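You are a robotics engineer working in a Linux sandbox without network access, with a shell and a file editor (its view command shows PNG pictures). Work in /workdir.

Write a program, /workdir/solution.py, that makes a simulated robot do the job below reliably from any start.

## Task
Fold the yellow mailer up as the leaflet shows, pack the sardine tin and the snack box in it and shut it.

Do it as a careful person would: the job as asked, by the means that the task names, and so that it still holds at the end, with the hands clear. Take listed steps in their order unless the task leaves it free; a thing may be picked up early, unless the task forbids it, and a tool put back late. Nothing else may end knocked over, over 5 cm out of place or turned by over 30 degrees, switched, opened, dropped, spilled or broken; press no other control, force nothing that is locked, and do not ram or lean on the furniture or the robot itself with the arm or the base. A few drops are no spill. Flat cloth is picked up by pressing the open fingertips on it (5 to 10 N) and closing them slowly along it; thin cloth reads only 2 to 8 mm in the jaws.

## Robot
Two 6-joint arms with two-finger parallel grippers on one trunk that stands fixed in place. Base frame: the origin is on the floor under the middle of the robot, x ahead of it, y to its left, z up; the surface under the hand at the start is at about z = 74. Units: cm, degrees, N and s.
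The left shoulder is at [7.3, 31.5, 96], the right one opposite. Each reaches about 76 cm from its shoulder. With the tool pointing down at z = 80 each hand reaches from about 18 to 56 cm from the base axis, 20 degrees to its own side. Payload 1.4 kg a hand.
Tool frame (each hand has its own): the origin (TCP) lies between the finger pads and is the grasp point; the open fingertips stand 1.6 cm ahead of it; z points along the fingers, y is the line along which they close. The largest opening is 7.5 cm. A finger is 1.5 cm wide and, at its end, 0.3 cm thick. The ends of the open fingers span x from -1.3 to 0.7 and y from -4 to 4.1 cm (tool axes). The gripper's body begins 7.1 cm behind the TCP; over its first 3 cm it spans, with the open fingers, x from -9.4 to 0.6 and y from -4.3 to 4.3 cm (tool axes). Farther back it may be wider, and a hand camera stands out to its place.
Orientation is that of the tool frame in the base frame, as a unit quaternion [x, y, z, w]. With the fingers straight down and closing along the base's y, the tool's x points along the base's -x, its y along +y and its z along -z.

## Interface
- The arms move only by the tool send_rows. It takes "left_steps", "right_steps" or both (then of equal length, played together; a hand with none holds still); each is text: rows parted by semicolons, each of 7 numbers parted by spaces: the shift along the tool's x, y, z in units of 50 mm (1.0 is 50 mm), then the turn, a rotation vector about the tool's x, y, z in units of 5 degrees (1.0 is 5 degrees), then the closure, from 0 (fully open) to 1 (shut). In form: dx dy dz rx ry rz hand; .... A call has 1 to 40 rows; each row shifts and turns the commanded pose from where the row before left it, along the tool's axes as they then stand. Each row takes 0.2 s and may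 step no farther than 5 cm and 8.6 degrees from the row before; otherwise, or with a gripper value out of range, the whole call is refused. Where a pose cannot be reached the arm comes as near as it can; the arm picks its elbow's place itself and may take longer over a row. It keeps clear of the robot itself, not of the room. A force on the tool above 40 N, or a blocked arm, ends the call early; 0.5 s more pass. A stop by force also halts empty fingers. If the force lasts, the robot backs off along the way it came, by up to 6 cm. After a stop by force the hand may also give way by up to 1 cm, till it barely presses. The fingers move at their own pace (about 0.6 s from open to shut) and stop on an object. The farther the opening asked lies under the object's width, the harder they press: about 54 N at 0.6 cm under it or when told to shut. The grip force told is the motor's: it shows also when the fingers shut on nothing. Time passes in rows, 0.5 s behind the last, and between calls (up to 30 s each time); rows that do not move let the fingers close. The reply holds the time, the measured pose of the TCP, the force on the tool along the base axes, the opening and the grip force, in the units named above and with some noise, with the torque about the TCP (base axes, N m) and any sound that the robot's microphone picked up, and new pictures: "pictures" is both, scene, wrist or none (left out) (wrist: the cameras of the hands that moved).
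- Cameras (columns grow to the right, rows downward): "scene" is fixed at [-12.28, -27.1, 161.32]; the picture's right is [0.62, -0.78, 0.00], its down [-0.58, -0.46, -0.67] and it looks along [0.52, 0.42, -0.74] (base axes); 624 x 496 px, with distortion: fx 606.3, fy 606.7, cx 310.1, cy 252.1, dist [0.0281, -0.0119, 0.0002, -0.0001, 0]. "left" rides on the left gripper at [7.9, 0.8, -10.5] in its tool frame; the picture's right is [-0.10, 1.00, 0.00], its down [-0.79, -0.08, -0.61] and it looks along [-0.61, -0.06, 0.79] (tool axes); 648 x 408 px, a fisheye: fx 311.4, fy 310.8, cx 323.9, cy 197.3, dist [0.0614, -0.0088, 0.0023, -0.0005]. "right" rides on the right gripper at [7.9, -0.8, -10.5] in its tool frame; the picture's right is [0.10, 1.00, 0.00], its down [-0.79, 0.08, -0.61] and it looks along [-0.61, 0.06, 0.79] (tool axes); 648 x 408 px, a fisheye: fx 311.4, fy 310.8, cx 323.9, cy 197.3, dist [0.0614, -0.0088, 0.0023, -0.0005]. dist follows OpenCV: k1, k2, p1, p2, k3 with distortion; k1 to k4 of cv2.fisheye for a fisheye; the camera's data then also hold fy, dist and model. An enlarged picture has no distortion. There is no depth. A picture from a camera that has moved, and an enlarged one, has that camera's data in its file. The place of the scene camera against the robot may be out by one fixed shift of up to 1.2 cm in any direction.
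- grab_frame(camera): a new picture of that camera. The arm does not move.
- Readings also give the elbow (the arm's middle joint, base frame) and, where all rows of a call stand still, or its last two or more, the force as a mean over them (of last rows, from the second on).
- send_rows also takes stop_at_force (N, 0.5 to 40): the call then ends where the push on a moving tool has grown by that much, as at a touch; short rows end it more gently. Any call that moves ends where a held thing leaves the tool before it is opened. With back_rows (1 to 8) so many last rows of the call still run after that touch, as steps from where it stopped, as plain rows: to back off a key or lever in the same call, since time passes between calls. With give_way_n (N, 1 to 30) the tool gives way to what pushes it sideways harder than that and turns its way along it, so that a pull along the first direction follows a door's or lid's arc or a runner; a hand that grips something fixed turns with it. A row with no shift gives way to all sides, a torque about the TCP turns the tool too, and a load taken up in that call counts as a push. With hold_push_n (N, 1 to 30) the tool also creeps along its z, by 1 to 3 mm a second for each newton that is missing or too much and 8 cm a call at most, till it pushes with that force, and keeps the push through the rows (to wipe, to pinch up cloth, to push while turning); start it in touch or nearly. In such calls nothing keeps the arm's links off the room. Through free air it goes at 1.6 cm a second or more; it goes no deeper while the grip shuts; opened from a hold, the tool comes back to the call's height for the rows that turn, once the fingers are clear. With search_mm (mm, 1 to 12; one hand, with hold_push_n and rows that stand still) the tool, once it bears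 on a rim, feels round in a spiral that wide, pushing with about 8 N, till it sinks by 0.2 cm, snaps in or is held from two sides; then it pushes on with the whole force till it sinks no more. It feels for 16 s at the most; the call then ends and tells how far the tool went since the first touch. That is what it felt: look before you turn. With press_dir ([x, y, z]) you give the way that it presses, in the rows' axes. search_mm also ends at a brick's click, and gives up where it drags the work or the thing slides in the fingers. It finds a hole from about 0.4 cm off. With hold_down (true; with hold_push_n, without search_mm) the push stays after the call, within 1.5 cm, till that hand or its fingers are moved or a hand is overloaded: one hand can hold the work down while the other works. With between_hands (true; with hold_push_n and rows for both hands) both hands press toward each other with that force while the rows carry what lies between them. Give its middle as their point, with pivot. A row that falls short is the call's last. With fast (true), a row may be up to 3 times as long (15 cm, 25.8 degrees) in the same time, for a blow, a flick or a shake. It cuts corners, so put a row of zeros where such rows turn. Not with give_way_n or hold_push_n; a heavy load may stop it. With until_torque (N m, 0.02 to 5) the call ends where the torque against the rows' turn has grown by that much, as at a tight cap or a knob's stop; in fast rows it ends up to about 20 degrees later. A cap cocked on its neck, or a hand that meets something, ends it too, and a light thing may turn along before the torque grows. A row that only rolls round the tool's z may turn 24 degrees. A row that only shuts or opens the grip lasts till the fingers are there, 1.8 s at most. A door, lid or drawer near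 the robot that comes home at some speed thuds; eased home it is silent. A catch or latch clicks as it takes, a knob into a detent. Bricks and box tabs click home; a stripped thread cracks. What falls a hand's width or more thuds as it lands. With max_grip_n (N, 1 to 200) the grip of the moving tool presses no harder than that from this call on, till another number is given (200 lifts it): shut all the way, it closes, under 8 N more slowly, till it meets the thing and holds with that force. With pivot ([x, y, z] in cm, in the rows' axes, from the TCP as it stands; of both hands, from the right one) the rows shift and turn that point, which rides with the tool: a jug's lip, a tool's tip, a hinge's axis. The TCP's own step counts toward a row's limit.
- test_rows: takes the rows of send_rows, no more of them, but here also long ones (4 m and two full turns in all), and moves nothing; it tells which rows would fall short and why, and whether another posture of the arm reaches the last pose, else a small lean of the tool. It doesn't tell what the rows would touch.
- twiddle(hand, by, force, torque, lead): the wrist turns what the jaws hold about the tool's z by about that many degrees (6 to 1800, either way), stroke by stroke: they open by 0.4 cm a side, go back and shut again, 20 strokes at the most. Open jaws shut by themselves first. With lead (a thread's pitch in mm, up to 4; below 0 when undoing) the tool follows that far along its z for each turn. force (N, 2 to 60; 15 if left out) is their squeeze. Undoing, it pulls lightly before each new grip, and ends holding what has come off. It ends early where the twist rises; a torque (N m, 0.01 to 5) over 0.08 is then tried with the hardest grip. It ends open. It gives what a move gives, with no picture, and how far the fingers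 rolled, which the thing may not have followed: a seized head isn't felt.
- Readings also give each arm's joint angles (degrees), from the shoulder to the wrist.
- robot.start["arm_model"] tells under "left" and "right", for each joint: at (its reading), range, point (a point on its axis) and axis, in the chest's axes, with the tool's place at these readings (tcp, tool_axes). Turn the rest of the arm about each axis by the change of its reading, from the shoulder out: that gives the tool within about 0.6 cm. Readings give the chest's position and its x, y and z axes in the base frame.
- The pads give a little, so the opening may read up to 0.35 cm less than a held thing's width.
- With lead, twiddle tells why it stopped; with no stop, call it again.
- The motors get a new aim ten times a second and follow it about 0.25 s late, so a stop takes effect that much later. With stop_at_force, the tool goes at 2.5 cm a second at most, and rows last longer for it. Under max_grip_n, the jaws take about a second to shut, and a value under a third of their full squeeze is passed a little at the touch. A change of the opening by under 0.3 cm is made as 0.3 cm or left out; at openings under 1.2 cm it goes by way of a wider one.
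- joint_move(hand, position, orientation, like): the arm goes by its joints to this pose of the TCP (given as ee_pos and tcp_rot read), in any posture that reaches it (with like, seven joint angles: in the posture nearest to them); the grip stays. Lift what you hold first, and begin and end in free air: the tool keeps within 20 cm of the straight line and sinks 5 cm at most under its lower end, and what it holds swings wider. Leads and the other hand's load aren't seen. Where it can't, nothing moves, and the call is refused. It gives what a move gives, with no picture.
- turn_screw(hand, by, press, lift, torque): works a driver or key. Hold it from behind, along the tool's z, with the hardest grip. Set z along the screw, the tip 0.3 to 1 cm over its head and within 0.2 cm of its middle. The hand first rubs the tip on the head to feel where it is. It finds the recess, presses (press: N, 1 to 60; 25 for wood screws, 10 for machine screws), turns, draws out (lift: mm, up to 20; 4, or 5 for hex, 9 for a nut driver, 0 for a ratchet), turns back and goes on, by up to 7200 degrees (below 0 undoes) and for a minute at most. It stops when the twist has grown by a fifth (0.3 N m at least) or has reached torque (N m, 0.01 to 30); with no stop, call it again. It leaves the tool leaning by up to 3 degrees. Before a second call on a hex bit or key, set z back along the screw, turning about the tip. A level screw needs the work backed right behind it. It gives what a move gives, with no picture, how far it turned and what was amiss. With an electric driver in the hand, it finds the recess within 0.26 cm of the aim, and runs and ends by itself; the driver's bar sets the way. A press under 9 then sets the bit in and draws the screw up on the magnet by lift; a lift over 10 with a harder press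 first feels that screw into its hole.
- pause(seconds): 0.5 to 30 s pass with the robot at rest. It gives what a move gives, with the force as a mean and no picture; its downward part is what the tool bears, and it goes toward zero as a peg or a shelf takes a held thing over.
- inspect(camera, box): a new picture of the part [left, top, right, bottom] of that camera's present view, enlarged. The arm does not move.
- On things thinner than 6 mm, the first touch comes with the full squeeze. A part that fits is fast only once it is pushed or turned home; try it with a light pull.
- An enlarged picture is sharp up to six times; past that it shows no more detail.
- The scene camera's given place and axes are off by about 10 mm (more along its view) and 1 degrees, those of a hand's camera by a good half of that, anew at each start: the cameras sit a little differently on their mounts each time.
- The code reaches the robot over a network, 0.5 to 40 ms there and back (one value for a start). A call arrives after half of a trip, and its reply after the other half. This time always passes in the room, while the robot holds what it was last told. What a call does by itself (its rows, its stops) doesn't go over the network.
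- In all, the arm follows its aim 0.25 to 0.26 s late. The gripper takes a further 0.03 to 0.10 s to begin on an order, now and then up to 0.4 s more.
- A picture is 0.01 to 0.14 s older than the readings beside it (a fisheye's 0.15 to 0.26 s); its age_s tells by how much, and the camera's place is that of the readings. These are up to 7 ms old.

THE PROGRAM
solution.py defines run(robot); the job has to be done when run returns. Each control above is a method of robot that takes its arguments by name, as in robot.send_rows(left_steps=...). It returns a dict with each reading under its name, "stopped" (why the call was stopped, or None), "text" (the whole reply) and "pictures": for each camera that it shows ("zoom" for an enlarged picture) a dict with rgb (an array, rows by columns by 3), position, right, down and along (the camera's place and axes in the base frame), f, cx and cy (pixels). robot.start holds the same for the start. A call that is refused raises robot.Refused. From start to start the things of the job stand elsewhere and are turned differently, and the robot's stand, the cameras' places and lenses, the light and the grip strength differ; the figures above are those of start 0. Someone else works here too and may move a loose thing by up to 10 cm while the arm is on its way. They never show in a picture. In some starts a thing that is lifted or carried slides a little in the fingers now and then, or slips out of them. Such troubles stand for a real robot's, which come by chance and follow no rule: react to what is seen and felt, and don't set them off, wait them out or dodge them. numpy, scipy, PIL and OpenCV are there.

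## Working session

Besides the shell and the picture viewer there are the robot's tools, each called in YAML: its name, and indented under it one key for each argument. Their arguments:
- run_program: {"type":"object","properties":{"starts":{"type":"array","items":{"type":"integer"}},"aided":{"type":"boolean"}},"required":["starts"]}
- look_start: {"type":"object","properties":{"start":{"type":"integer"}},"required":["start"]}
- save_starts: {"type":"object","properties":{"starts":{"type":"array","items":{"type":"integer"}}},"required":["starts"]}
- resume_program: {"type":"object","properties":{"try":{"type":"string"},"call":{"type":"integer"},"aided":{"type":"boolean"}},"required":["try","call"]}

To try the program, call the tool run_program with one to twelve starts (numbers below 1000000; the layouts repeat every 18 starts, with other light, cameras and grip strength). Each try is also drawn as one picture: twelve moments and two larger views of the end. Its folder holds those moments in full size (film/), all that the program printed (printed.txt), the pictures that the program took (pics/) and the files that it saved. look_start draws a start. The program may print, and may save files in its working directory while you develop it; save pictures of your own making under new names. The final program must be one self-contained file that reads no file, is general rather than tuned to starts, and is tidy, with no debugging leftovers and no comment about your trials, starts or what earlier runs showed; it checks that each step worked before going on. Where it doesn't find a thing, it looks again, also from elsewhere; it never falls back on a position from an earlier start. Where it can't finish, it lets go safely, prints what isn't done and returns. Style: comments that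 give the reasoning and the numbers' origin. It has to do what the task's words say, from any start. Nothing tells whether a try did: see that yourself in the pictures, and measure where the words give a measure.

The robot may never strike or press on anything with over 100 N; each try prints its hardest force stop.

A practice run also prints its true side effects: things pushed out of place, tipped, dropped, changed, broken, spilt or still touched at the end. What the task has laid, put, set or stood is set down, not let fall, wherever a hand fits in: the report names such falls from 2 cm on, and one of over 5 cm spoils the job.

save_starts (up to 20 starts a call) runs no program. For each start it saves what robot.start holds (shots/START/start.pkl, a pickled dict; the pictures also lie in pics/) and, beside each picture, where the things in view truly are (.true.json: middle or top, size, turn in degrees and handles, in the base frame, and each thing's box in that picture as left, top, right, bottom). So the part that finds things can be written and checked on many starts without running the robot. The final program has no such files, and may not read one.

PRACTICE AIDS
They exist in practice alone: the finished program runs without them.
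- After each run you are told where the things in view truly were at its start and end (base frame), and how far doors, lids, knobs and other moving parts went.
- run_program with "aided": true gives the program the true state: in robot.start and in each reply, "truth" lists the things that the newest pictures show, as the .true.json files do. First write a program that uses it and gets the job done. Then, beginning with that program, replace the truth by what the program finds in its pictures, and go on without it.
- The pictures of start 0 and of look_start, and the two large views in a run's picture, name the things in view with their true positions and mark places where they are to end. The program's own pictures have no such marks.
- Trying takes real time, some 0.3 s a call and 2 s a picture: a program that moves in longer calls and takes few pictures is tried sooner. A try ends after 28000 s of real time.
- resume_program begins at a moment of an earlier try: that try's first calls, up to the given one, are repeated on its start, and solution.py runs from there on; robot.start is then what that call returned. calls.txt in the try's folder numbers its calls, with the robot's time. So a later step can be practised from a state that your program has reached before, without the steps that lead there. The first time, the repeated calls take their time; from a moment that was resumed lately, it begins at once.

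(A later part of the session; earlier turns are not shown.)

```bash
cd /workdir; cat src/p5_job.py
```

```text
# ---------------------------------------------------------------- the job

# Views of the blank that tell most about the arms: the tool's lean away from the shoulder, its
# lean to the outside, its roll, and the distance from the TCP to the blank.
FIRST_VIEWS = [(-10, 0, 0, 17), (-10, -20, -50, 15), (-25, 30, 50, 15), (-25, 0, 100, 15)]
SECOND_VIEWS = [(-10, -20, -100, 15), (-25, 0, -100, 15), (-10, 30, -50, 15), (-30, 50, 60, 20), (-40, 30, 100, 15),
                (-10, 0, 100, 15)]
LOOKOUTS = {38: 40, 20: 40, 56: 40, 67: 29}         # y: x of a hand that looks over the bench; it sees best 7 cm farther in
SLANT = 40, -1, 48          # lying so, the blank's front wall can be tipped up across the left arm's plane, clear of the robot
CARRY = 4.2         # cm over the bench: an item hangs up to 1 cm lower, and has to pass over the other one
# The hand's outermost points: the camera, the fingers' sloping backs, their outer sides and their ends.
HAND_CORNERS = np.array([[x, sign * y, z] for x, y, z in ((9.8, 1.5, -10.5), (9.8, 1.5, -13.5), (-9.4, 5, -5), (-9.4, 2, -5), (-4.6, 5, -2.7),
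                                                          (0.7, 6.2, -5), (0, 4, 1.6)) for sign in (1, -1)])


class Job(Rig):

    def __init__(self, robot):
        super().__init__(robot)
        self.box = None                                 # the mailer's frame
        self.angles = dict.fromkeys(PANELS, 0.0)        # its creases
        self.holder = self.offset = None                # the arm that holds the front wall, and how exactly
        self.backstop = None                            # the path by which a hand went behind the mailer
        self.locked = []                                # the arms whose side walls are locked
        self.items = [Item("sardine tin", "blue", (9.9, 5.1), 5.6, 25, False), Item("snack box", "red", (11.5, 5.2), 5.2, 9, True)]
        self.free = self.room = None                    # where the bench is bare, and how far that reaches
        self.views, self.places = [], []                # pictures of the flat blank, and where it lay for them

    # ---- moving in the mailer's frame

    def other(self, arm):
        return self.right if arm is self.left else self.left

    def placed(self, plan):
        return {arm: [(w if arm.sign > 0 else w.mirrored()).moved(self.box) for w in (ways if isinstance(ways, list) else [ways])]
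                for arm, ways in plan.items()}

    def go(self, arm, ways, **options):
        return self.move(self.placed({arm: ways}), **options)

    def reach(self, arm, ways, **options):
        return self.settle(self.placed({arm: ways}), **options)

    def travel(self, arm, ways):
        self.fly(arm, self.placed({arm: ways})[arm])

    def wait(self, seconds):
        self.call("pause", seconds=seconds)

    def where(self, arm, point=TIP):
        """A point of the tool in the mailer's frame."""
        return apply(inv(self.box) @ arm.true(), point)

    def rest(self, *arms):
        """High and to its own side, out of the other arm's way."""
        for arm in arms:
            w = way([30, 38 * arm.sign, TABLE + 20], rot(z=-30 * arm.sign) @ DOWN, 7.5)
            if length(arm.aim.point - w.point) > 0.5:
                self.fly(arm, w)

    # ---- looking

    def look(self, arm):
        self.move({arm: arm.aim}, still=2)          # the picture is a quarter of a second old
        return View(self.call("grab_frame", camera=arm.name)["pictures"][arm.name], arm)

    def look_from_scene(self):
        return View(self.call("grab_frame", camera="scene")["pictures"]["scene"])

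    def viewpoint(self, arm, target, lean, aside, roll, distance):
        toward = np.degrees(np.arctan2(target[1] - 30 * arm.sign, target[0] - 6))
        R = rot(z=toward) @ rot(y=lean) @ rot(-aside * arm.sign) @ rot(z=roll * arm.sign) @ DOWN
        return way(target, R, 7.5, pt=[-4, 0, distance]).but(pt=TIP)

    def look_out(self, y):
        arm = self.left if y > 0 else self.right
        w = way([LOOKOUTS[abs(y)], abs(y), TABLE + 25], rot(z=0.55 * abs(y)) @ across(8, -10), 7.5)
        self.rest(self.other(arm))
        self.fly(arm, w if y > 0 else w.mirrored())
        return self.look(arm)

    def search(self):
        self.views, self.places = [self.look_from_scene()] + [self.look(arm) for arm in self.arms], []
        self.views += [self.look_out(38), self.look_out(-38)]
        self.rest(self.right)
        self.views.append(self.look_from_scene())
        self.box = find_blank(self.views)
        if self.box is None:
            raise Trouble("the mailer is not to be seen")

    def survey(self, viewpoints):
        """Both cameras look at the flat blank from several sides, to learn where the hands truly are."""
        views = []
        for arm in self.arms:
            for viewpoint in viewpoints:
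                targets = [self.box[:3, 3] * (1 - t) + t * np.array([38, 5 * arm.sign, TABLE]) for t in (0, 0.4, 0.8)]
                ways = [w for w in (self.viewpoint(arm, p + [2, 0, 0], *viewpoint) for p in targets) if arm.margin(w) > 6]
                if not ways:
                    continue
                self.fly(arm, ways[0])
                view = self.look(arm)
                views.append(view)
                fit = fit_outline(view, self.box, {}, [3, 3, 3, 6, 6, 6], {}, (48, 24, 12, 6, 3))
                if fit.count >= 90:
                    view.blank = inv(view.camera) @ fit.frame, len(self.places)
            if sum(bool(view.blank) for view in views if view.arm is arm) < len(viewpoints) / 2:
                raise Trouble("the blank doesn't show well enough")
            self.rest(arm)
        self.places = calibrate(self.arms, self.views + views, self.places + [self.box])
        self.views += views
        self.box = self.places[-1]

    def measure(self, view, loose):
        """Fits the mailer's model to the picture; if that fails from how it should be, then from other places and bends."""
        def fit_from(frame, angles):
            spread = [2, 2, 0.1, 0.3, 0.3, 5]
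            frame = fit_outline(view, frame, angles, spread, loose, (32, 16, 8)).frame
            return fit_outline(view, frame, scan_angles(view, frame, angles, loose), spread, loose, (16, 8, 4))

        fit, shifts = fit_from(self.box, self.angles), range(-12, 13, 3)
        around = [self.box @ flat(*change, 0) for change in product(shifts, shifts, range(-60, 61, 15))]
        for bend, enough in [({}, 0.6)] + [({name: a}, 0.5) for name in list(loose)[:1] for a in (5, 30, 55, 85)]:
            if fit.share < enough:
                angles = {**self.angles, **bend}
                likely = np.argsort(mismatches(view, around, angles))[:3]
                fit = max([fit] + [fit_from(around[i], angles) for i in likely], key=lambda f: f.count)
        self.fit = fit  # DEV
        if fit.count < 50 or fit.share < 0.4:
            return False
        self.box, self.angles = flat(*fit.frame[:2, 3], heading(fit.frame)), fit.angles
        return True

    def locate(self, arm, *creases, y=0, spread=6):
        """Looks at the mailer (at its side, with y), and corrects its frame and the angles of these creases."""
        swing = np.interp(self.box[0, 3], [31, 39], [5, 35])
        for w in (overlook(swing, y), overlook(swing - 12, y + 3, 23)):
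            self.fly(arm, (w if arm.sign > 0 else w.mirrored()).moved(pose(self.box[:3, 3])))
            view = self.look(arm)
            if self.measure(view, dict.fromkeys(creases, spread)):
                if self.holder:
                    self.note_grip()
                return view
        raise Trouble("the mailer is not where it should be")

    def require(self, crease, least):
        if self.angles[crease] < least:
            raise Trouble(f"the {crease} crease is bent by only {self.angles[crease]:.0f} degrees")

    # ---- holding and moving the mailer

    def farthest(self, turn):
        """The greatest x at which the flat blank, so turned, keeps 1.5 cm off what stands behind it."""
        return self.room["far"] - 1.5 - (EDGE_POINT @ rot(z=turn)[0]).max()

    def drag(self, x, y, turn):
        """A fingertip of each hand presses on a side wall of the flat blank, and together they slide it."""
        def touch(frame, arm, z=CARD, press=0):
            w = way([0, 0, z], rot(z=20) @ across(25), 0, [0, 0, -press], [0.65, 0, 1.6])
            return (w if arm.sign > 0 else w.mirrored()).moved(pose(apply(frame, [3, 13.5 * arm.sign, 0])))

        for arm in self.arms:
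            self.fly(arm, touch(self.box, arm, 9))
        self.settle({arm: touch(self.box, arm, 1) for arm in self.arms})
        self.move({arm: touch(self.box, arm, press=9) for arm in self.arms}, step=0.2, still=1)
        legs = 1 + int(max(abs(turn - heading(self.box)) / 8, length(self.box[:2, 3] - [x, y]) / 3))
        extra = {arm: np.zeros(3) for arm in self.arms}
        for x, y, turn in np.linspace([*self.box[:2, 3], heading(self.box)], [x, y, turn], legs + 1)[1:]:
            self.box = flat(min(x, self.farthest(turn)), y, turn)
            plan = {arm: touch(self.box, arm, press=9) for arm in self.arms}
            # Each hand pulls against the bench's friction, some 0.55 of its push, and harder when it lags.
            for arm, w in plan.items():
                extra[arm][:2] = np.clip(extra[arm] + 0.7 * (arm.aim.point - apply(arm.true(), w.pt)), -3, 3)[:2]
                ahead = w.point - arm.aim.point
                w.force += 5 * ahead / max(0.5, length(ahead)) + extra[arm]
            self.move(plan, step=0.8)
        self.move({arm: touch(self.box, arm, press=2) for arm in self.arms}, still=1)
        self.move({arm: touch(self.box, arm, 9) for arm in self.arms})
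        self.rest(*self.arms)

    def bring(self, x, y, turn, within=1.8):
        """Drags the blank till it lies there, within so many cm and four times as many degrees; the fingers may slip on it."""
        goal = min(x, self.farthest(turn)), y
        for _ in range(5):
            self.locate(self.right, "front")
            self.rest(self.right)
            if length(self.box[:2, 3] - goal) < within and abs(heading(self.box) - turn) < 4 * within:
                return
            self.drag(*goal, turn)
        raise Trouble("the blank doesn't follow the fingers")

    def implied(self):
        """The mailer's frame as the holding hand's pose implies it."""
        grip = wall_grip(self.angles["front"]) if self.holder.sign > 0 else wall_grip(self.angles["front"]).mirrored()
        frame, crease = self.holder.true() @ inv(grip.T), [-HALF_X, grip.point[1], CARD / 2]
        turn = np.degrees(np.arctan2(-frame[0, 1], frame[1, 1]))
        return flat(*(apply(frame, crease) - rot(z=turn) @ crease)[:2], turn)

    def note_grip(self):
        self.offset = inv(self.box) @ self.implied()

    def follow(self):
        self.box = self.implied() @ inv(self.offset)

    def held(self, angle=90, motion=np.eye(4)):
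        """The holding hand's way for the front wall at this angle and the mailer so moved."""
        self.angles["front"] = angle
        return wall_grip(angle).moved(motion @ (self.offset if self.holder.sign > 0 else MIRROR @ self.offset @ MIRROR))

    def take_hold(self, arm):
        """Till a side is locked, the front wall springs back to 66 degrees or less, though its outline may suggest more."""
        angle, gap = (90, 3) if self.locked else (min(66, self.angles["front"]) + 15, 5.8)
        over = wall_grip(angle, gap).moved(about([-HALF_X, 0, 0], rot(y=angle - 90)) @ pose([0, 0, 6]) @ about([-HALF_X, 0, 0], rot(y=90 - angle)))
        self.travel(arm, [over.moved(pose([0, 3, 6])), over])
        self.reach(arm, wall_grip(angle, gap), step=2)
        self.jaws(arm, 0)
        if not 0.1 < arm.opening < 0.5:
            raise Trouble("the front wall is not between the fingers")
        self.holder, self.angles["front"] = arm, angle
        self.note_grip()

    def let_go(self):
        arm = self.holder
        arm.trim = np.zeros(6)          # what it pushed against the wall with would drive the open fingers down
        self.go(arm, self.held(), still=1)
        self.follow()
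        self.jaws(arm, 2.8)
        self.holder = None
        self.go(arm, wall_grip(90, back=12))

    def carry(self, x, y, turn, angle=90):
        lifted = self.held(angle, pose([0, 0, 0.4]))
        self.go(self.holder, lifted)
        self.box = flat(x, y, turn)
        self.go(self.holder, lifted, step=1, turn=2)
        self.reach(self.holder, self.held(angle))
        self.follow()

    def work_place(self, arm):
        """The mailer's y at which the arm has room to come in low from its side."""
        return np.clip(self.room["left"] - 42, -12, -2) if arm is self.left else np.clip(self.room["right"] + 39, 2, 8)

    def hold_for(self, arm, x, y=None, turn=None, angle=90):
        """The other hand holds the mailer where this one can work on it."""
        holder = self.holder
        # A hand that stays high above its aim stands on the wall: that has slid in the jaws.
        if holder is arm or holder and apply(holder.true(), TIP)[2] - holder.aim.point[2] > 0.9:
            self.let_go()
            self.travel(holder, beside())
        if self.holder is None:
            self.locate(self.other(arm), *[] if self.locked else ["front"])
            self.take_hold(self.other(arm))
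        self.carry(x, self.work_place(arm) if y is None else y, -2 * arm.sign if turn is None else turn, angle)

    # ---- folding

    def raise_front_wall(self):
        """A flat wall can't be got under. So the jaws span it from crease to edge and tip it up, a little more each time."""
        arm = self.left
        # Too light a grip (N) lets the edge slip off the pad; too hard a one draws the other fingertip into the crease.
        for grip in (15, 15, 15) + (12, 18) * 4:
            self.bring(*SLANT, within=4 if self.angles["front"] < 40 else 8)
            if self.angles["front"] > 52:
                return
            if min(map(arm.margin, self.placed({arm: [pinch(10, z=8), pinch(-4.5), pinch(48)]})[arm])) < 10:
                self.bring(*SLANT)
            # A flat wall's edge lies at the pad's very end and soon slips off; the jaws are not to snap shut then.
            tip, least = (26, 5.7) if self.angles["front"] < 5 else (48, 2)
            self.travel(arm, pinch(10, z=8))
            self.reach(arm, pinch(-4.5, z=1))
            self.go(arm, pinch(-4.5, press=25), step=0.1)
            self.jaws(arm, least, grip)
            gap = arm.opening
            x = self.where(arm, pinch(0, gap=gap).pt)[0]
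            self.go(arm, pinch(tip, x, gap=gap, press=25 - tip / 5).but(gap=least), turn=3)
            self.wait(4)
            self.angles["front"] = 0.55 * self.angles["front"] + (12 if tip < 40 else 24 if gap > 5.5 else 48)
            self.go(arm, [pinch(0, x, press=10), pinch(0, z=0.8)], max_grip_n=200)
            self.travel(arm, [pinch(3, z=5), pinch(10, z=9)])
            self.rest(arm)
< truncated lines 282-549 >
... first."""
        lid, tuck = self.angles["lid"], self.angles["tuck"]
        self.travel(arm, [way([-9, 6, 22], across(25, -35), 7.5), edge_lift(lid, tuck, 2, 5)])
        self.reach(arm, edge_lift(lid, tuck, 2))
        self.go(arm, [edge_lift(a, tuck - (lid - a) / 8) for a in np.linspace(lid, -15, 6)], step=1.5)
        self.wait(5)
        self.go(arm, [edge_lift(10, tuck, 1, 1), edge_lift(20, tuck, 3, 5)])
        self.angles["lid"] = 20
        self.prop_mailer(arm)

    def tuck_in(self, arm, prop):
        """The flap's end passes inside the front wall only if it is bent by 105 degrees or more."""
        box, propped, stop = self.box, apply(inv(self.box) @ prop.true(), TIP)[0], prop.aim

        def push(w, **options):
            """The backstop meets the push; as far as it yields, the mailer has moved."""
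            self.box = box @ pose([max(0, apply(inv(box) @ prop.true(), TIP)[0] - propped), 0, 0])
            self.settle({arm: w.moved(self.box), prop: stop.but(force=-max(0, w.force[0]) * box[:3, 0])},
                        **{"tries": 2, "within": 0.45, "gain": 0.6, "step": 1, "turn": 4, **options})

        lid, tuck = (np.clip(self.angles[name], *span) for name, span in (("lid", (0, 40)), ("tuck", (41, 80))))
        self.travel(arm, [way([-3, 8, 26], slanted(45, 25, -30), 7.5), tuck_push(lid, tuck, -28, 7.5, 3)])
        self.reach(arm, tuck_push(lid, tuck, -28, 7.5, 1))
        self.angles.update(lid=50, tuck=60)         # as they spring back if this goes wrong
        for a, b, *hand in TUCK_PUSH:           # creases that are bent already have less far to go, and are softer
            w = tuck_push(np.interp(a, [0, 44], [lid, 44]), np.interp(b, [41, 106], [tuck, 106]), *hand)
            push(w.but(force=tuck_force(a, b) * (0.6 if lid > 10 else 1)), tries=3 if b > 90 else 2)
        # Wherever the fingertip lies on it, the flap is bent by 112 degrees once that is 11.2 cm from the lid's crease.
        for tuck in (107, 116, 122, 128):
            push(corner_pinch(45, tuck), tries=1)
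            tip = self.where(arm, arm.aim.pt) - HINGE
            if tuck > 110 and length(tip[::2]) < 11.2:
                break
        # Held so, the corner swings down till the fingertip is just over the front wall.
        pinched, arm.trim = arm.aim.but(T=inv(self.box) @ arm.true()), np.zeros(6)
        for angle in np.linspace(0, np.degrees(np.arctan2(tip[2], -tip[0])) - 3, 4)[1:]:
            push(pinched.moved(about(HINGE, rot(y=-angle))))
        for row in DRIVE:
            push(lid_drive(*row))
        arm.trim = np.zeros(6)
        self.move({arm: arm.aim.but(force=[0, 0, 0]).moved(pose([0, 0, 9]))}, step=1.5)
        self.angles.update(lid=86, tuck=90)
        self.locate(arm, "lid", "tuck")

    # ---- the goods

    def hunt(self, item, views=()):
        """Finds the item in these pictures, or else by looking round, first where it was last."""
        found = [f for f in (find_item(view, item) for view in views) if f]
        last = 0 if item.frame is None else item.frame[1, 3]
        for y in sorted((sign * y for y in LOOKOUTS for sign in (1, -1)), key=lambda y: abs(y - 7 * np.sign(y) - last)):
            if not found:
                found = [f for f in (find_item(view, item) for view in (self.look_out(y), self.look_from_scene())) if f]
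        if not found:
            raise Trouble(f"the {item.name} is not to be seen")
        item.frame = min(found, key=lambda f: f[1])[0]

    def awkward(self, arm, ways):
        """Infinite if a pose is out of reach or at the robot's body; else the more the hand may hit, the higher."""
        corners = np.concatenate([apply(w.T, HAND_CORNERS) for w in ways])
        margin = min(arm.margin(w) for w in ways)
        if margin < 4 or (corners[:, 0] + 9 * (np.abs(corners[:, 1]) > 42)).min() < 17.5:
            return np.inf
        low = corners[(corners[:, 2] < TABLE + 12) & (corners[:, 0] > 30)]           # nearer by, what isn't bench is air
        return 10 / margin + (1 - map_coordinates(self.free, [low[:, 0] - MAP_X[0], low[:, 1] - MAP_Y[0]], order=1)).sum()

    def slide(self, item):
        """An item that no hand can take is drawn nearer by the fingertips."""
        top = item.frame[:3, 3] + [0, 0, 2]
        arm = self.left if top[1] > 0 else self.right
        shift = np.array([46, 24 * arm.sign, top[2]]) - top
        shift *= min(1, 14 / length(shift))
        choices = []
        for lean in (0, 20, 42):
            for roll in (0, 45, -45, 90, -90):
                touch = way(top, self.viewpoint(arm, top, -lean, 0, 0, 0).T[:3, :3] @ rot(z=roll), 2.2)
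                choices.append([touch.moved(pose(d)) for d in ([0, 0, 7], [0, 0, 0.7], [0, 0, 0], shift, shift + [0, 0, 7])])
        ways = min(choices, key=lambda ways: self.awkward(arm, ways))
        if self.awkward(arm, ways) == np.inf:
            raise Trouble(f"the {item.name} is out of reach")
        self.fly(arm, ways[0])
        seen = find_item(self.look(arm), item, expected=True)
        if seen and length(seen[0][:2, 3] - top[:2]) > 1:
            item.frame = seen[0]
            return
        self.settle({arm: ways[1]})
        self.move({arm: ways[2].but(force=[0, 0, -4])}, step=0.2)
        self.move({arm: ways[3].but(force=[0, 0, -4])}, step=1)
        self.move({arm: [ways[3], ways[4]]})
        item.frame = pose(shift) @ item.frame
        self.hunt(item, [self.look(arm)])

    def pick(self, item):
        """Takes the item by its long sides and gives the arm and its lean, or None if it has to try again."""
        def grasp(turn, lean, back):
            """Drawn back, the hand also stands off to its camera's side, which brings the item to the picture's middle."""
            w = way([0, 0, 0.55 + 0.6 * sind(lean)], rot(z=turn) @ along(0, -lean), 7.5).moved(item.frame)
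            return w.but(T=w.T @ pose([np.interp(back, [3.5, 5.5, 11], [0, 1.5, 3]), 0, -back]))

        cost, arm, turn, lean = min(((self.awkward(arm, [grasp(turn, lean, back) for back in (0, 11)]) + abs(lean - 15) / 30 - arm.sign,
                                      arm, turn, lean) for arm in self.arms for turn in (0, 180) for lean in (0, 15, 24, 33, 42)),
                                    key=lambda choice: choice[0])
        if cost == np.inf:
            return self.slide(item)
        self.rest(self.other(arm))
        for back in (11, 5.5):          # it may have been moved while the arm was on its way
            self.fly(arm, grasp(turn, lean, back))
            seen = find_item(self.look(arm), item, expected=True)
            if not seen:
                self.rest(arm)
                return self.hunt(item, [self.look(arm)])
            change = inv(item.frame) @ seen[0]
            item.frame = seen[0] @ flat(0, 0, 180 * (change[0, 0] < 0), 0)
            if length(change[:2, 3]) > 3 or abs(change[0, 1]) > sind(12):
                return None
        self.settle({arm: grasp(turn, lean, 3.5)})
        self.settle({arm: grasp(turn, lean, 0)}, step=1.5)
        self.jaws(arm, 0, item.grip)
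        if abs(arm.opening - item.width + 0.1) < 0.4:
            return arm, lean
        self.release(arm, 7.5)

    def release(self, arm, gap):
        self.jaws(arm, gap)
        up = arm.aim.but(force=[0, 0, 0]).moved(pose([0, 0, 8]))
        self.move({arm: up if arm.margin(up) > 4 else up.but(T=arm.aim.T @ pose([0, 0, -8]))})

    def deliver(self, item, route):
        """Carries the item along route(arm, lean) and sets it down at its end. Gives the arm that did."""
        held = next(filter(None, (self.pick(item) for _ in range(8))), None)
        if not held:
            raise Trouble(f"the {item.name} can't be got hold of")
        arm, (*path, down) = held[0], route(*held)
        arm.trim = np.zeros(6)
        try:
            self.move({arm: [arm.aim.moved(pose([0, 0, CARRY]))] + path}, step=2.5, turn=5)
            self.settle({arm: path[-1]})
            self.settle({arm: down.moved(pose([0, 0, 1.1]))}, step=1.5)
            self.move({arm: down.but(force=[0, 0, -2])}, step=0.4, still=1)
            if arm.opening < item.width - 0.6:
                raise Trouble(f"the {item.name} has slipped out")
        except Trouble:
            if arm.opening > item.width - 0.6:      # still held: it is set down on whatever is under it
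                with suppress(Trouble):
                    self.move({arm: arm.aim.moved(pose([0, 0, TABLE + 0.5 - arm.aim.point[2]]))}, step=0.5, stop_at_force=6)
            raise
        finally:
            item.frame = flat(*arm.aim.point[:2], heading(arm.aim.T))
            self.release(arm, item.width + 0.7)
        return arm

    def park(self, item, y):
        """The left hand lays it on the free bench to the far left. What it can't reach is first put in the middle."""
        def bare(x):
            return self.free[int(x - 7 - MAP_X[0]):int(x + 11 - MAP_X[0]), int(y - 5 - MAP_Y[0]):int(y + 6 - MAP_Y[0])].mean()

        def route(arm, lean):
            """Passing the shoulder, a leaning hand turns so that its camera keeps off the robot's body."""
            x = max(range(30, 41), key=lambda x: bare(x) - 0.002 * abs(x - 33))
            points = [(36, 25, CARRY, -1.2 * lean), (x, 38, CARRY, -1.2 * lean), (x, y, CARRY, 0), (x, y, 0, 0)]
            return [way([px, py, TABLE + 0.3 + z], rot(z=turn) @ along(0, -lean))
                    for px, py, z, turn in (points if arm is self.left else [(38, -2, CARRY, 0), (38, -2, 0.1, 0)])]

        for _ in range(3):
            if self.deliver(item, route) is self.left:
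                return
        raise Trouble(f"the {item.name} stays in the way")

    def pack(self, item, level):
        def route(arm, lean):
            places = (-3, 30, CARRY), (-2.5, 19, 9), (-2, 0, 9), (0, 0, 9), (0, 0, level + 0.3)
            return self.placed({arm: [way(place, across(lean, -4)) for place in places]})[arm]

        def packed():
            """Whether its colour covers 15 square cm inside the walls; lying free, it shows 30 to 45."""
            view = self.locate(self.left, "lid")
            cells = [[x, y, level + 2] for x in np.arange(-5.5, 6, 0.5) for y in np.arange(-9, 9.5, 0.5)]
            self.shown = view.at(getattr(view, item.colour) > 0.33, apply(self.box, cells)).sum() / 4  # DEV
            return view.at(getattr(view, item.colour) > 0.33, apply(self.box, cells)).sum() / 4 > 15

        if self.holder:
            self.carry(40, -3, 0)
            self.let_go()
        self.rest(self.right)
        if not packed():
            self.rest(self.left)
            arm = self.deliver(item, route)
            self.travel(arm, [way([-4, 0, 13], across(20, -4)), beside()])
            self.rest(self.right)
            if not packed():
                raise Trouble(f"the {item.name} is not in the mailer")

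    # ---- all in order

    def measure_room(self):
        """How far the bench is free: ahead, to the left and to the right."""
        cells = np.stack(np.meshgrid(MAP_X, MAP_Y, indexing="ij"), -1)
        bare = seen = 0
        for view in self.views:         # the steeper a view, the more it counts
            weight = 1 / (1 + (length(cells - view.camera[:2, 3]) / (view.camera[2, 3] - TABLE)) ** 2)
            bare, seen = bare + weight * view.from_above(view.green), seen + weight * view.from_above(~(view.dark | view.yellow))
        free = (bare > 0.65 * seen) | (cv2.dilate(footprint(self.box).astype(np.uint8), np.ones((5, 5))) > 0)
        for item in self.items:
            free |= length(cells - item.frame[:2, 3]) < 8.5
        free = cv2.morphologyEx(free.astype(np.float32), cv2.MORPH_CLOSE, np.ones((3, 3)))
        self.free = cv2.blur(cv2.morphologyEx(free, cv2.MORPH_OPEN, np.ones((7, 7))), (3, 3))      # narrow gaps don't count
        ahead = self.free[:, np.abs(MAP_Y) < 24].mean(1)
        aside = self.free[(MAP_X > 42) & (MAP_X < 58)].mean(0)
        self.room = {"far": min(MAP_X[(MAP_X > 56) & (ahead < 0.93)], default=MAP_X[-1]),
                     "left": min(MAP_Y[(MAP_Y > 20) & (aside < 0.85)], default=MAP_Y[-1]),
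                     "right": max(MAP_Y[(MAP_Y < -20) & (aside < 0.5)], default=MAP_Y[0])}

    def prepare(self):
        self.search()
        self.survey(FIRST_VIEWS)
        for item in self.items:
            self.hunt(item, self.views[::-1])
        self.measure_room()

    def turn_blank(self):
        self.rest(*self.arms)
        self.bring(*SLANT)
        self.survey(SECOND_VIEWS)

    def steps(self):
        left, right, (tin, snack) = self.left, self.right, self.items
        return [("find the things", self.prepare), ("lay the sardine tin aside", self.park, tin, 47),
                ("lay the snack box aside", self.park, snack, 58), ("turn the blank", self.turn_blank),
                ("raise the front wall", self.raise_front_wall),
                ("crease the back wall", self.break_back_crease), ("raise the back wall", self.raise_back_wall),
                ("fold in the right ears", self.fold_ears, right), ("lock the right wall", self.roll_side, right),
                ("fold in the left ears", self.fold_ears, left), ("lock the left wall", self.roll_side, left),
                ("pack the sardine tin", self.pack, tin, CARD), ("pack the snack box", self.pack, snack, CARD + 2),
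                ("fold in the right wing", self.fold_wing, right), ("fold in the left wing", self.fold_wing, left),
                ("fold in the tuck flap", self.fold_tuck, left), ("shut the lid", self.shut, left)]

    def withdraw(self, arm):
        """From wherever a step broke off: the push ends, the jaws let go, and the hand backs out along its fingers."""
        if 0.1 < arm.opening < 7:
            self.jaws(arm, min(7.5, arm.opening + 2))
        arm.trim, here = np.zeros(6), Way(arm.true(), arm.aim.gap)
        for back in (12, 8, 4, 0) if here.point[2] < TABLE + 19 else ():
            with suppress(Trouble):
                self.move({arm: here.but(T=pose([0, 0, back / 3]) @ here.T @ pose([0, 0, -back]))}, step=1.5, max_grip_n=200)
                break
        with suppress(Trouble):
            self.rest(arm)

    def attempt(self, what, step, *arguments):
        for _ in range(6):
            try:
                step(*arguments)
                return True
            except Trouble as trouble:
                print(f"Trying to {what}: {trouble}.")
                if self.holder and not 0.1 < self.holder.opening < 0.5:
                    self.holder = None
                for arm in self.arms:
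                    if arm is not self.holder:
                        self.withdraw(arm)
        return False

    def run(self):
        steps = self.steps()
        while steps and self.attempt(*steps[0]):
            steps.pop(0)
        for arm in self.arms:
            self.withdraw(arm)
        print("Not done: " + ", ".join(what for what, *_ in steps) if steps else "The mailer is packed and shut.")


def run(robot):
    Job(robot).run()
```

```bash
cd /workdir; sed -n 280,552p src/p5_job.py
```

```text
            self.travel(arm, [pinch(3, z=5), pinch(10, z=9)])
            self.rest(arm)
        raise Trouble("the front wall stays down")

    def break_back_crease(self):
        """One hand pins the back wall while the other tips the floor up; laid down again, the lid stands off the bench."""
        arm = self.right
        if self.holder or self.angles["back"] > 10:
            self.hold_for(arm, min(38.5, self.farthest(-2)), -2, -2)
        else:
            self.bring(38.5, -2, -2)
            self.take_hold(self.left)
            self.reach(self.left, self.held())
        self.locate(arm, "back")
        pin = way([9.7, 6.5, CARD], across(25), 0)
        self.travel(arm, [beside(), pin.moved(pose([0, 6, 10]))])
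        self.reach(arm, pin.moved(pose([0, 0, 1])))
        self.go(arm, pin.but(force=[0, 0, -16]), step=0.15)
        # The front wall leans outward meanwhile, which keeps its hand off the other one.
        ways = [self.held(wall, rolled(floor)) for floor, wall in ((12, 78), (25, 66), (40, 56), (55, 48), (70, 44))]
        self.go(self.holder, ways, step=1.5, turn=3)
        self.wait(8)
        self.go(self.holder, ways[3:1:-1], step=1.5, turn=3)
        self.go(arm, [pin, pin.moved(pose([-1, 13, 11]))])
        self.go(self.holder, ways[1::-1], step=1.5, turn=3)
        self.reach(self.holder, self.held())
        self.follow()
        self.angles["back"] = 28
        self.locate(arm, "back")
        self.require("back", 18)

    def raise_back_wall(self):
        """The lid is pushed over to 145 degrees and kept there, so that the back wall stays nearly upright."""
        arm = self.right
        self.hold_for(arm, 41, turn=-15, angle=100)
        self.locate(arm, "back")
        start = self.angles["back"] + 2
        entry = [lid_push(start, 15, y, 2.2, 16, 0) for y in (17.5, 10.5)]
        self.travel(arm, [beside(), entry[0].moved(pose([-3, 3, 6]))])
        self.reach(arm, entry[0])
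        self.go(arm, entry[1], step=1.5)
        rows = [row for row in LID_PUSH if row[0] > start + 10]
        last = lid_push(149, 8.3, 7.5, 0, 62, 10).but(force=[-1.5, 0, -3])
        self.move(self.placed({arm: [lid_push(*row[:6]) for row in rows] + [last],
                               self.holder: [self.held(row[6]) for row in rows]}), step=1.5, turn=4)
        self.wait(20)
        rows = LID_PUSH[-2:0:-1]
        self.move(self.placed({arm: [lid_push(*row[:6]) for row in rows],
                               self.holder: [self.held(min(90, row[6])) for row in rows]}), step=2)
        self.go(arm, lid_push(75, 14.3, 20, 1, 20, 3))
        self.reach(self.holder, self.held())
        self.follow()
        self.angles["back"] = 80
        self.travel(arm, beside())
        self.locate(arm, "back")
        self.require("back", 73)

    def fold_ears(self, arm):
        self.hold_for(arm, 39)
        self.locate(arm, "back")
        self.travel(arm, [beside(), way([-8, 19, 6], slanted(42, 5, -90), 0)])
        ways = [front_ear_push(*row) for row in FRONT_EAR]
        self.reach(arm, ways[0])
        self.go(arm, ways[1:], step=1.5, still=12)
        self.go(arm, ways[-2:3:-1] + [way([-1, 14, 5], slanted(42, 0, -90))], step=2)
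        self.angles[arm.name + " front ear"] = 88
        self.follow()
        self.travel(arm, [way([-1, 20, 9], slanted(42, 0, -60)), way([9, 22, 7], slanted(30, 2, 10))])
        ways = [back_ear_push(self.angles["back"], *row) for row in BACK_EAR]
        self.reach(arm, ways[0])
        self.go(arm, ways[1:], step=1.5, still=12)
        self.go(arm, ways[-2:3:-1] + [way([0, 14, 4], slanted(30, 20, 10)), way([2, 19, 5], slanted(28, 8, 5))], step=2)
        self.angles[arm.name + " back ear"] = 88
        self.follow()
        self.travel(arm, beside())
        ears = arm.name + " front ear", arm.name + " back ear"
        self.locate(arm, "back", *ears, y=7)
        for ear in ears:
            self.require(ear, 62)

    def straighten_back_wall(self, arm):
        """An ear can't be rolled in while its wall leans by more than 8 degrees."""
        ways = [way([x, y, 3.5], slanted(24), 0) for x, y in ((9.5, 18), (9.5, 8.5), (6.5, 8.5))]
        self.travel(arm, [beside(), way([9.5, 19, 7], slanted(32), 0)])
        self.go(arm, ways[:2])
        self.go(arm, ways[2].but(force=[-3, 0, 0]), step=0.5)
        self.wait(5)
        self.go(arm, ways[1::-1])
        self.angles["back"] = 84
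        self.follow()

    def roll_side(self, arm):
        if arm in self.locked:
            return
        creases = [f"{arm.name} {name}" for name in ("outer", "inner", "top")]
        if self.angles[creases[0]] or not self.holder:          # an earlier attempt may have left it bent
            self.hold_for(arm, 39)
            self.locate(arm, "back", *creases, y=7)
        if self.angles["back"] < 86:
            self.straighten_back_wall(arm)
        else:
            self.travel(arm, beside())
        if self.angles[creases[0]] > 75:            # it stands doubled, with its tabs on the floor
            self.travel(arm, side_grip(3.2, 9).moved(pose([-2.5, 0, 0])))
        else:
            self.draw_side_over(arm, self.angles[creases[1]] + self.angles[creases[2]] > 55)
        self.angles.update(zip(creases, (48, 55, 35)))          # as it springs back unless it is locked
        self.reach(arm, side_grip(3.2, 1.2, 9.3, press=3), step=0.7, within=0.5, tries=2)
        self.lock_side(arm)
        self.locked, self.clicks = self.locked + [arm], 0
        self.angles.update({f"{arm.name} {name}": 90 for name in ("front ear", "back ear", "outer", "top", "inner")}, back=88.5)
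        self.jaws(arm, 3)
        self.go(arm, side_grip(3, 9).moved(pose([-2.5, 0, 0])))
        self.reach(self.holder, self.held())
        self.follow()
        self.travel(arm, beside())

    def draw_side_over(self, arm, bent):
        """A flat side is first lifted off the bench by heeling the mailer, so that the fingers get under it."""
        ways = [side_push(*row) for row in SIDE_PUSH]
        if bent:
            ways = [side_catch(*row) for row in SIDE_CATCH]
            self.travel(arm, ways[0])
        else:
            self.travel(arm, way([1, 27, 6], along(58, -22), 0))
            self.holder.trim = np.zeros(6)          # what it bears down with would use up the lift
            # A side that is still flat is too stiff to give way: the mailer then heels about that side's edge.
            self.go(self.holder, self.held(90, heeled(13 if self.locked else 24)), step=1, turn=2)
            self.reach(arm, way([1, 26, 1.2], along(58, -22)))
            self.go(arm, way([1, 21.8, 1.2], along(58, -22)))
        self.angles.update({arm.name + " outer": 48, arm.name + " inner": 55, arm.name + " top": 35})
        # The front wall leans out a little: from 91 degrees on, its edge lies under the side's top.
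        self.move(self.placed({arm: ways[0], self.holder: self.held(87)}), step=1, turn=2)
        for w in ways[1:]:
            self.follow()
            self.go(arm, w, step=1.5)

    def lock_side(self, arm):
        """The jaws fold the wall double and guide its tabs to their slots; the palm presses them in."""
        for front, hardest in ((87, 21), (89, 24), (85, 24), (88, 26)):
            self.follow()
            self.go(self.holder, self.held(front))
            self.go(arm, side_grip(0, 1.2), still=2, max_grip_n=200)
            if not 0.65 < arm.opening < 1.05:
                raise Trouble(f"the {arm.name} wall doesn't fold double")
            self.ease_grip(arm)
            # Once the tabs are in their slots the jaws open, and the push seats them.
            for gap, force in ((0, 10), (0, 17), (0, hardest), (1.4, 19)):
                self.go(arm, side_grip(gap, 0.8, press=force, pt=PALM), step=0.3, still=2)
            self.go(arm, side_grip(1.4, 1.6), step=0.5)
            if self.clicks:
                return
        raise Trouble(f"the {arm.name} tabs don't click")

    def ease_grip(self, arm):
        """To the least that the jaws can do, as the pads' friction would take up the push. They don't ease from every hold."""
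        for _ in range(3):
            self.jaws(arm, 0)
            self.jaws(arm, 0, 3)
            if self.reply[arm.name + "_grasp_force"] < 12:
                return
            self.jaws(arm, 1.4)

    def fold_wing(self, arm):
        self.hold_for(arm, 40.5)
        self.locate(arm, "lid")
        aside = way([2, 22, 12], across(65), 5)
        self.travel(arm, [beside(), aside])
        ways = [wing_push(*row) for row in WING_PUSH]
        self.reach(arm, ways[0])
        self.go(arm, ways[1:], step=1.5)
        self.go(arm, wing_pinch(3.2), step=1, still=1)
        self.jaws(arm, 1.7, 20)
        self.wait(4)
        self.jaws(arm, 3.2)
        self.follow()
        self.go(arm, [wing_push(*row) for row in WING_RELEASE], step=1)
        self.go(arm, aside)
        self.angles[arm.name + " wing"] = 85            # between a wing that took its bend (93) and one that didn't
        self.follow()
        self.travel(arm, beside())
        self.carry(40.5, -1.5, -6)
        self.let_go()
        # From its own side the wing shows against the lid; the other hand sees it against the room.
        self.locate(self.other(arm), arm.name + " wing", spread=15)
        self.travel(self.other(arm), beside())
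        self.require(arm.name + " wing", 83)

    def place_backstop(self, arm):
        """Its wrist can't swing far behind the mailer: one that stands turned that way is nudged straight."""
        ways = [way([10, 19, 8], slanted(20), 0), backstop().moved(pose([3, 14, 1])), backstop().moved(pose([3, 0, 0.5])), backstop()]
        for swing in range(0, 45, 3):
            path = self.placed({arm: [w.moved(about(backstop().point, rot(z=swing))) for w in ways]})[arm]
            if min(arm.margin(w) for w in path) > 8:
                break
        self.travel(arm, beside())
        self.fly(arm, path[:-1])
        self.settle({arm: path[-1]}, step=1)
        self.backstop = path

    def remove_backstop(self, arm):
        self.fly(arm, self.backstop[-2::-1])
        self.travel(arm, beside())

    def prop_mailer(self, arm):
        """The other hand becomes the backstop, and this one looks how the lid stands."""
        prop = self.other(arm)
        if self.backstop is None:
            self.place_backstop(prop)
        self.locate(arm, "lid", "tuck")
        if abs(self.where(prop)[0] - backstop().point[0]) > 1.2 or self.where(prop)[2] > 5:
            self.rest(arm)
            if self.where(prop)[2] < 5:
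                self.remove_backstop(prop)
            self.place_backstop(prop)
            self.locate(arm, "lid", "tuck")

    def fold_tuck(self, arm):
        """It is only bent so far that it stays at 40 degrees: what holds the lid shut is this flap's spring."""
        self.prop_mailer(arm)
        self.travel(arm, [tuck_grip(0, 4, 7).moved(pose([-5, 3, 0])), tuck_grip(0, 4, 5)])
        self.reach(arm, tuck_grip(0, 4))
        self.jaws(arm, 0, 30)
        if not 0.1 < arm.opening < 0.5:
            raise Trouble("the tuck flap is not between the fingers")
        self.go(arm, [tuck_grip(angle).but(torque=[0, -angle / 400, 0]) for angle in (20, 40, 60, 80)], turn=4)
        self.wait(3)
        self.go(arm, [tuck_grip(60), tuck_grip(44)], turn=4)
        self.jaws(arm, 3)
        self.go(arm, tuck_grip(44, 3, 9))
        self.angles["tuck"] = 41

    def shut(self, arm):
        self.prop_mailer(arm)
        if self.box[0, 3] < 32:         # a lid that won't go down draws the mailer nearer at each try
            raise Trouble("the mailer is too near the bench's edge")
        if 35 < self.angles["lid"] < 72:
            self.reopen(arm)
        if self.angles["lid"] < 10 and self.angles["tuck"] > 52:
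            self.ease_lid(arm)
        if self.angles["lid"] < 72:
            self.tuck_in(arm, self.other(arm))
        self.require("lid", 72)         # with its flap outside, it springs back to about 55 degrees
        self.travel(arm, lid_press(0, 12))
        self.reach(arm, lid_press(0, 10))
        for press in (6, 14):
            self.go(arm, lid_press(press), step=1, still=2)
        height = self.where(arm)[2]
        self.go(arm, lid_press(0, 9))
        self.remove_backstop(self.other(arm))
        if height > 7.3:            # a shut lid's top is 6.6 cm high
            raise Trouble("the lid doesn't go down")
        self.angles.update(lid=90, tuck=90)
        self.locate(arm, "lid")
        self.require("lid", 79)

    def ease_lid(self, arm):
        """A flap that has been bent far is too soft to draw an unbent lid along, so the lid is bent first."""
        self.travel(arm, [way([-3, 8, 26], slanted(45, 25, -30), 7.5), edge_push(0, 2, 8)])
        self.reach(arm, edge_push(0, 1.5))
        # Pushed mostly from above, the mailer neither slides nor tips.
        self.go(arm, [edge_push(lid).but(force=[ahead, 0, -down]) for lid, ahead, down in
                      ((0, -1, 9), (10, -1.5, 10), (20, 0, 9), (35, 1, 6), (52, 1, 5))], step=0.7)
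        self.wait(2)
        self.go(arm, [edge_push(35), edge_push(15, 1), edge_push(15, 1, 8)], step=1.5)
        self.angles["lid"] = 20
        self.prop_mailer(arm)

    def reopen(self, arm):
        """A lid that has been down gives way too readily for its flap to be bent, so it is bent back first."""
        lid, tuck = self.angles["lid"], self.angles["tuck"]
        self.travel(arm, [way([-9, 6, 22], across(25, -35), 7.5), edge_lift(lid, tuck, 2, 5)])
        self.reach(arm, edge_lift(lid, tuck, 2))
```

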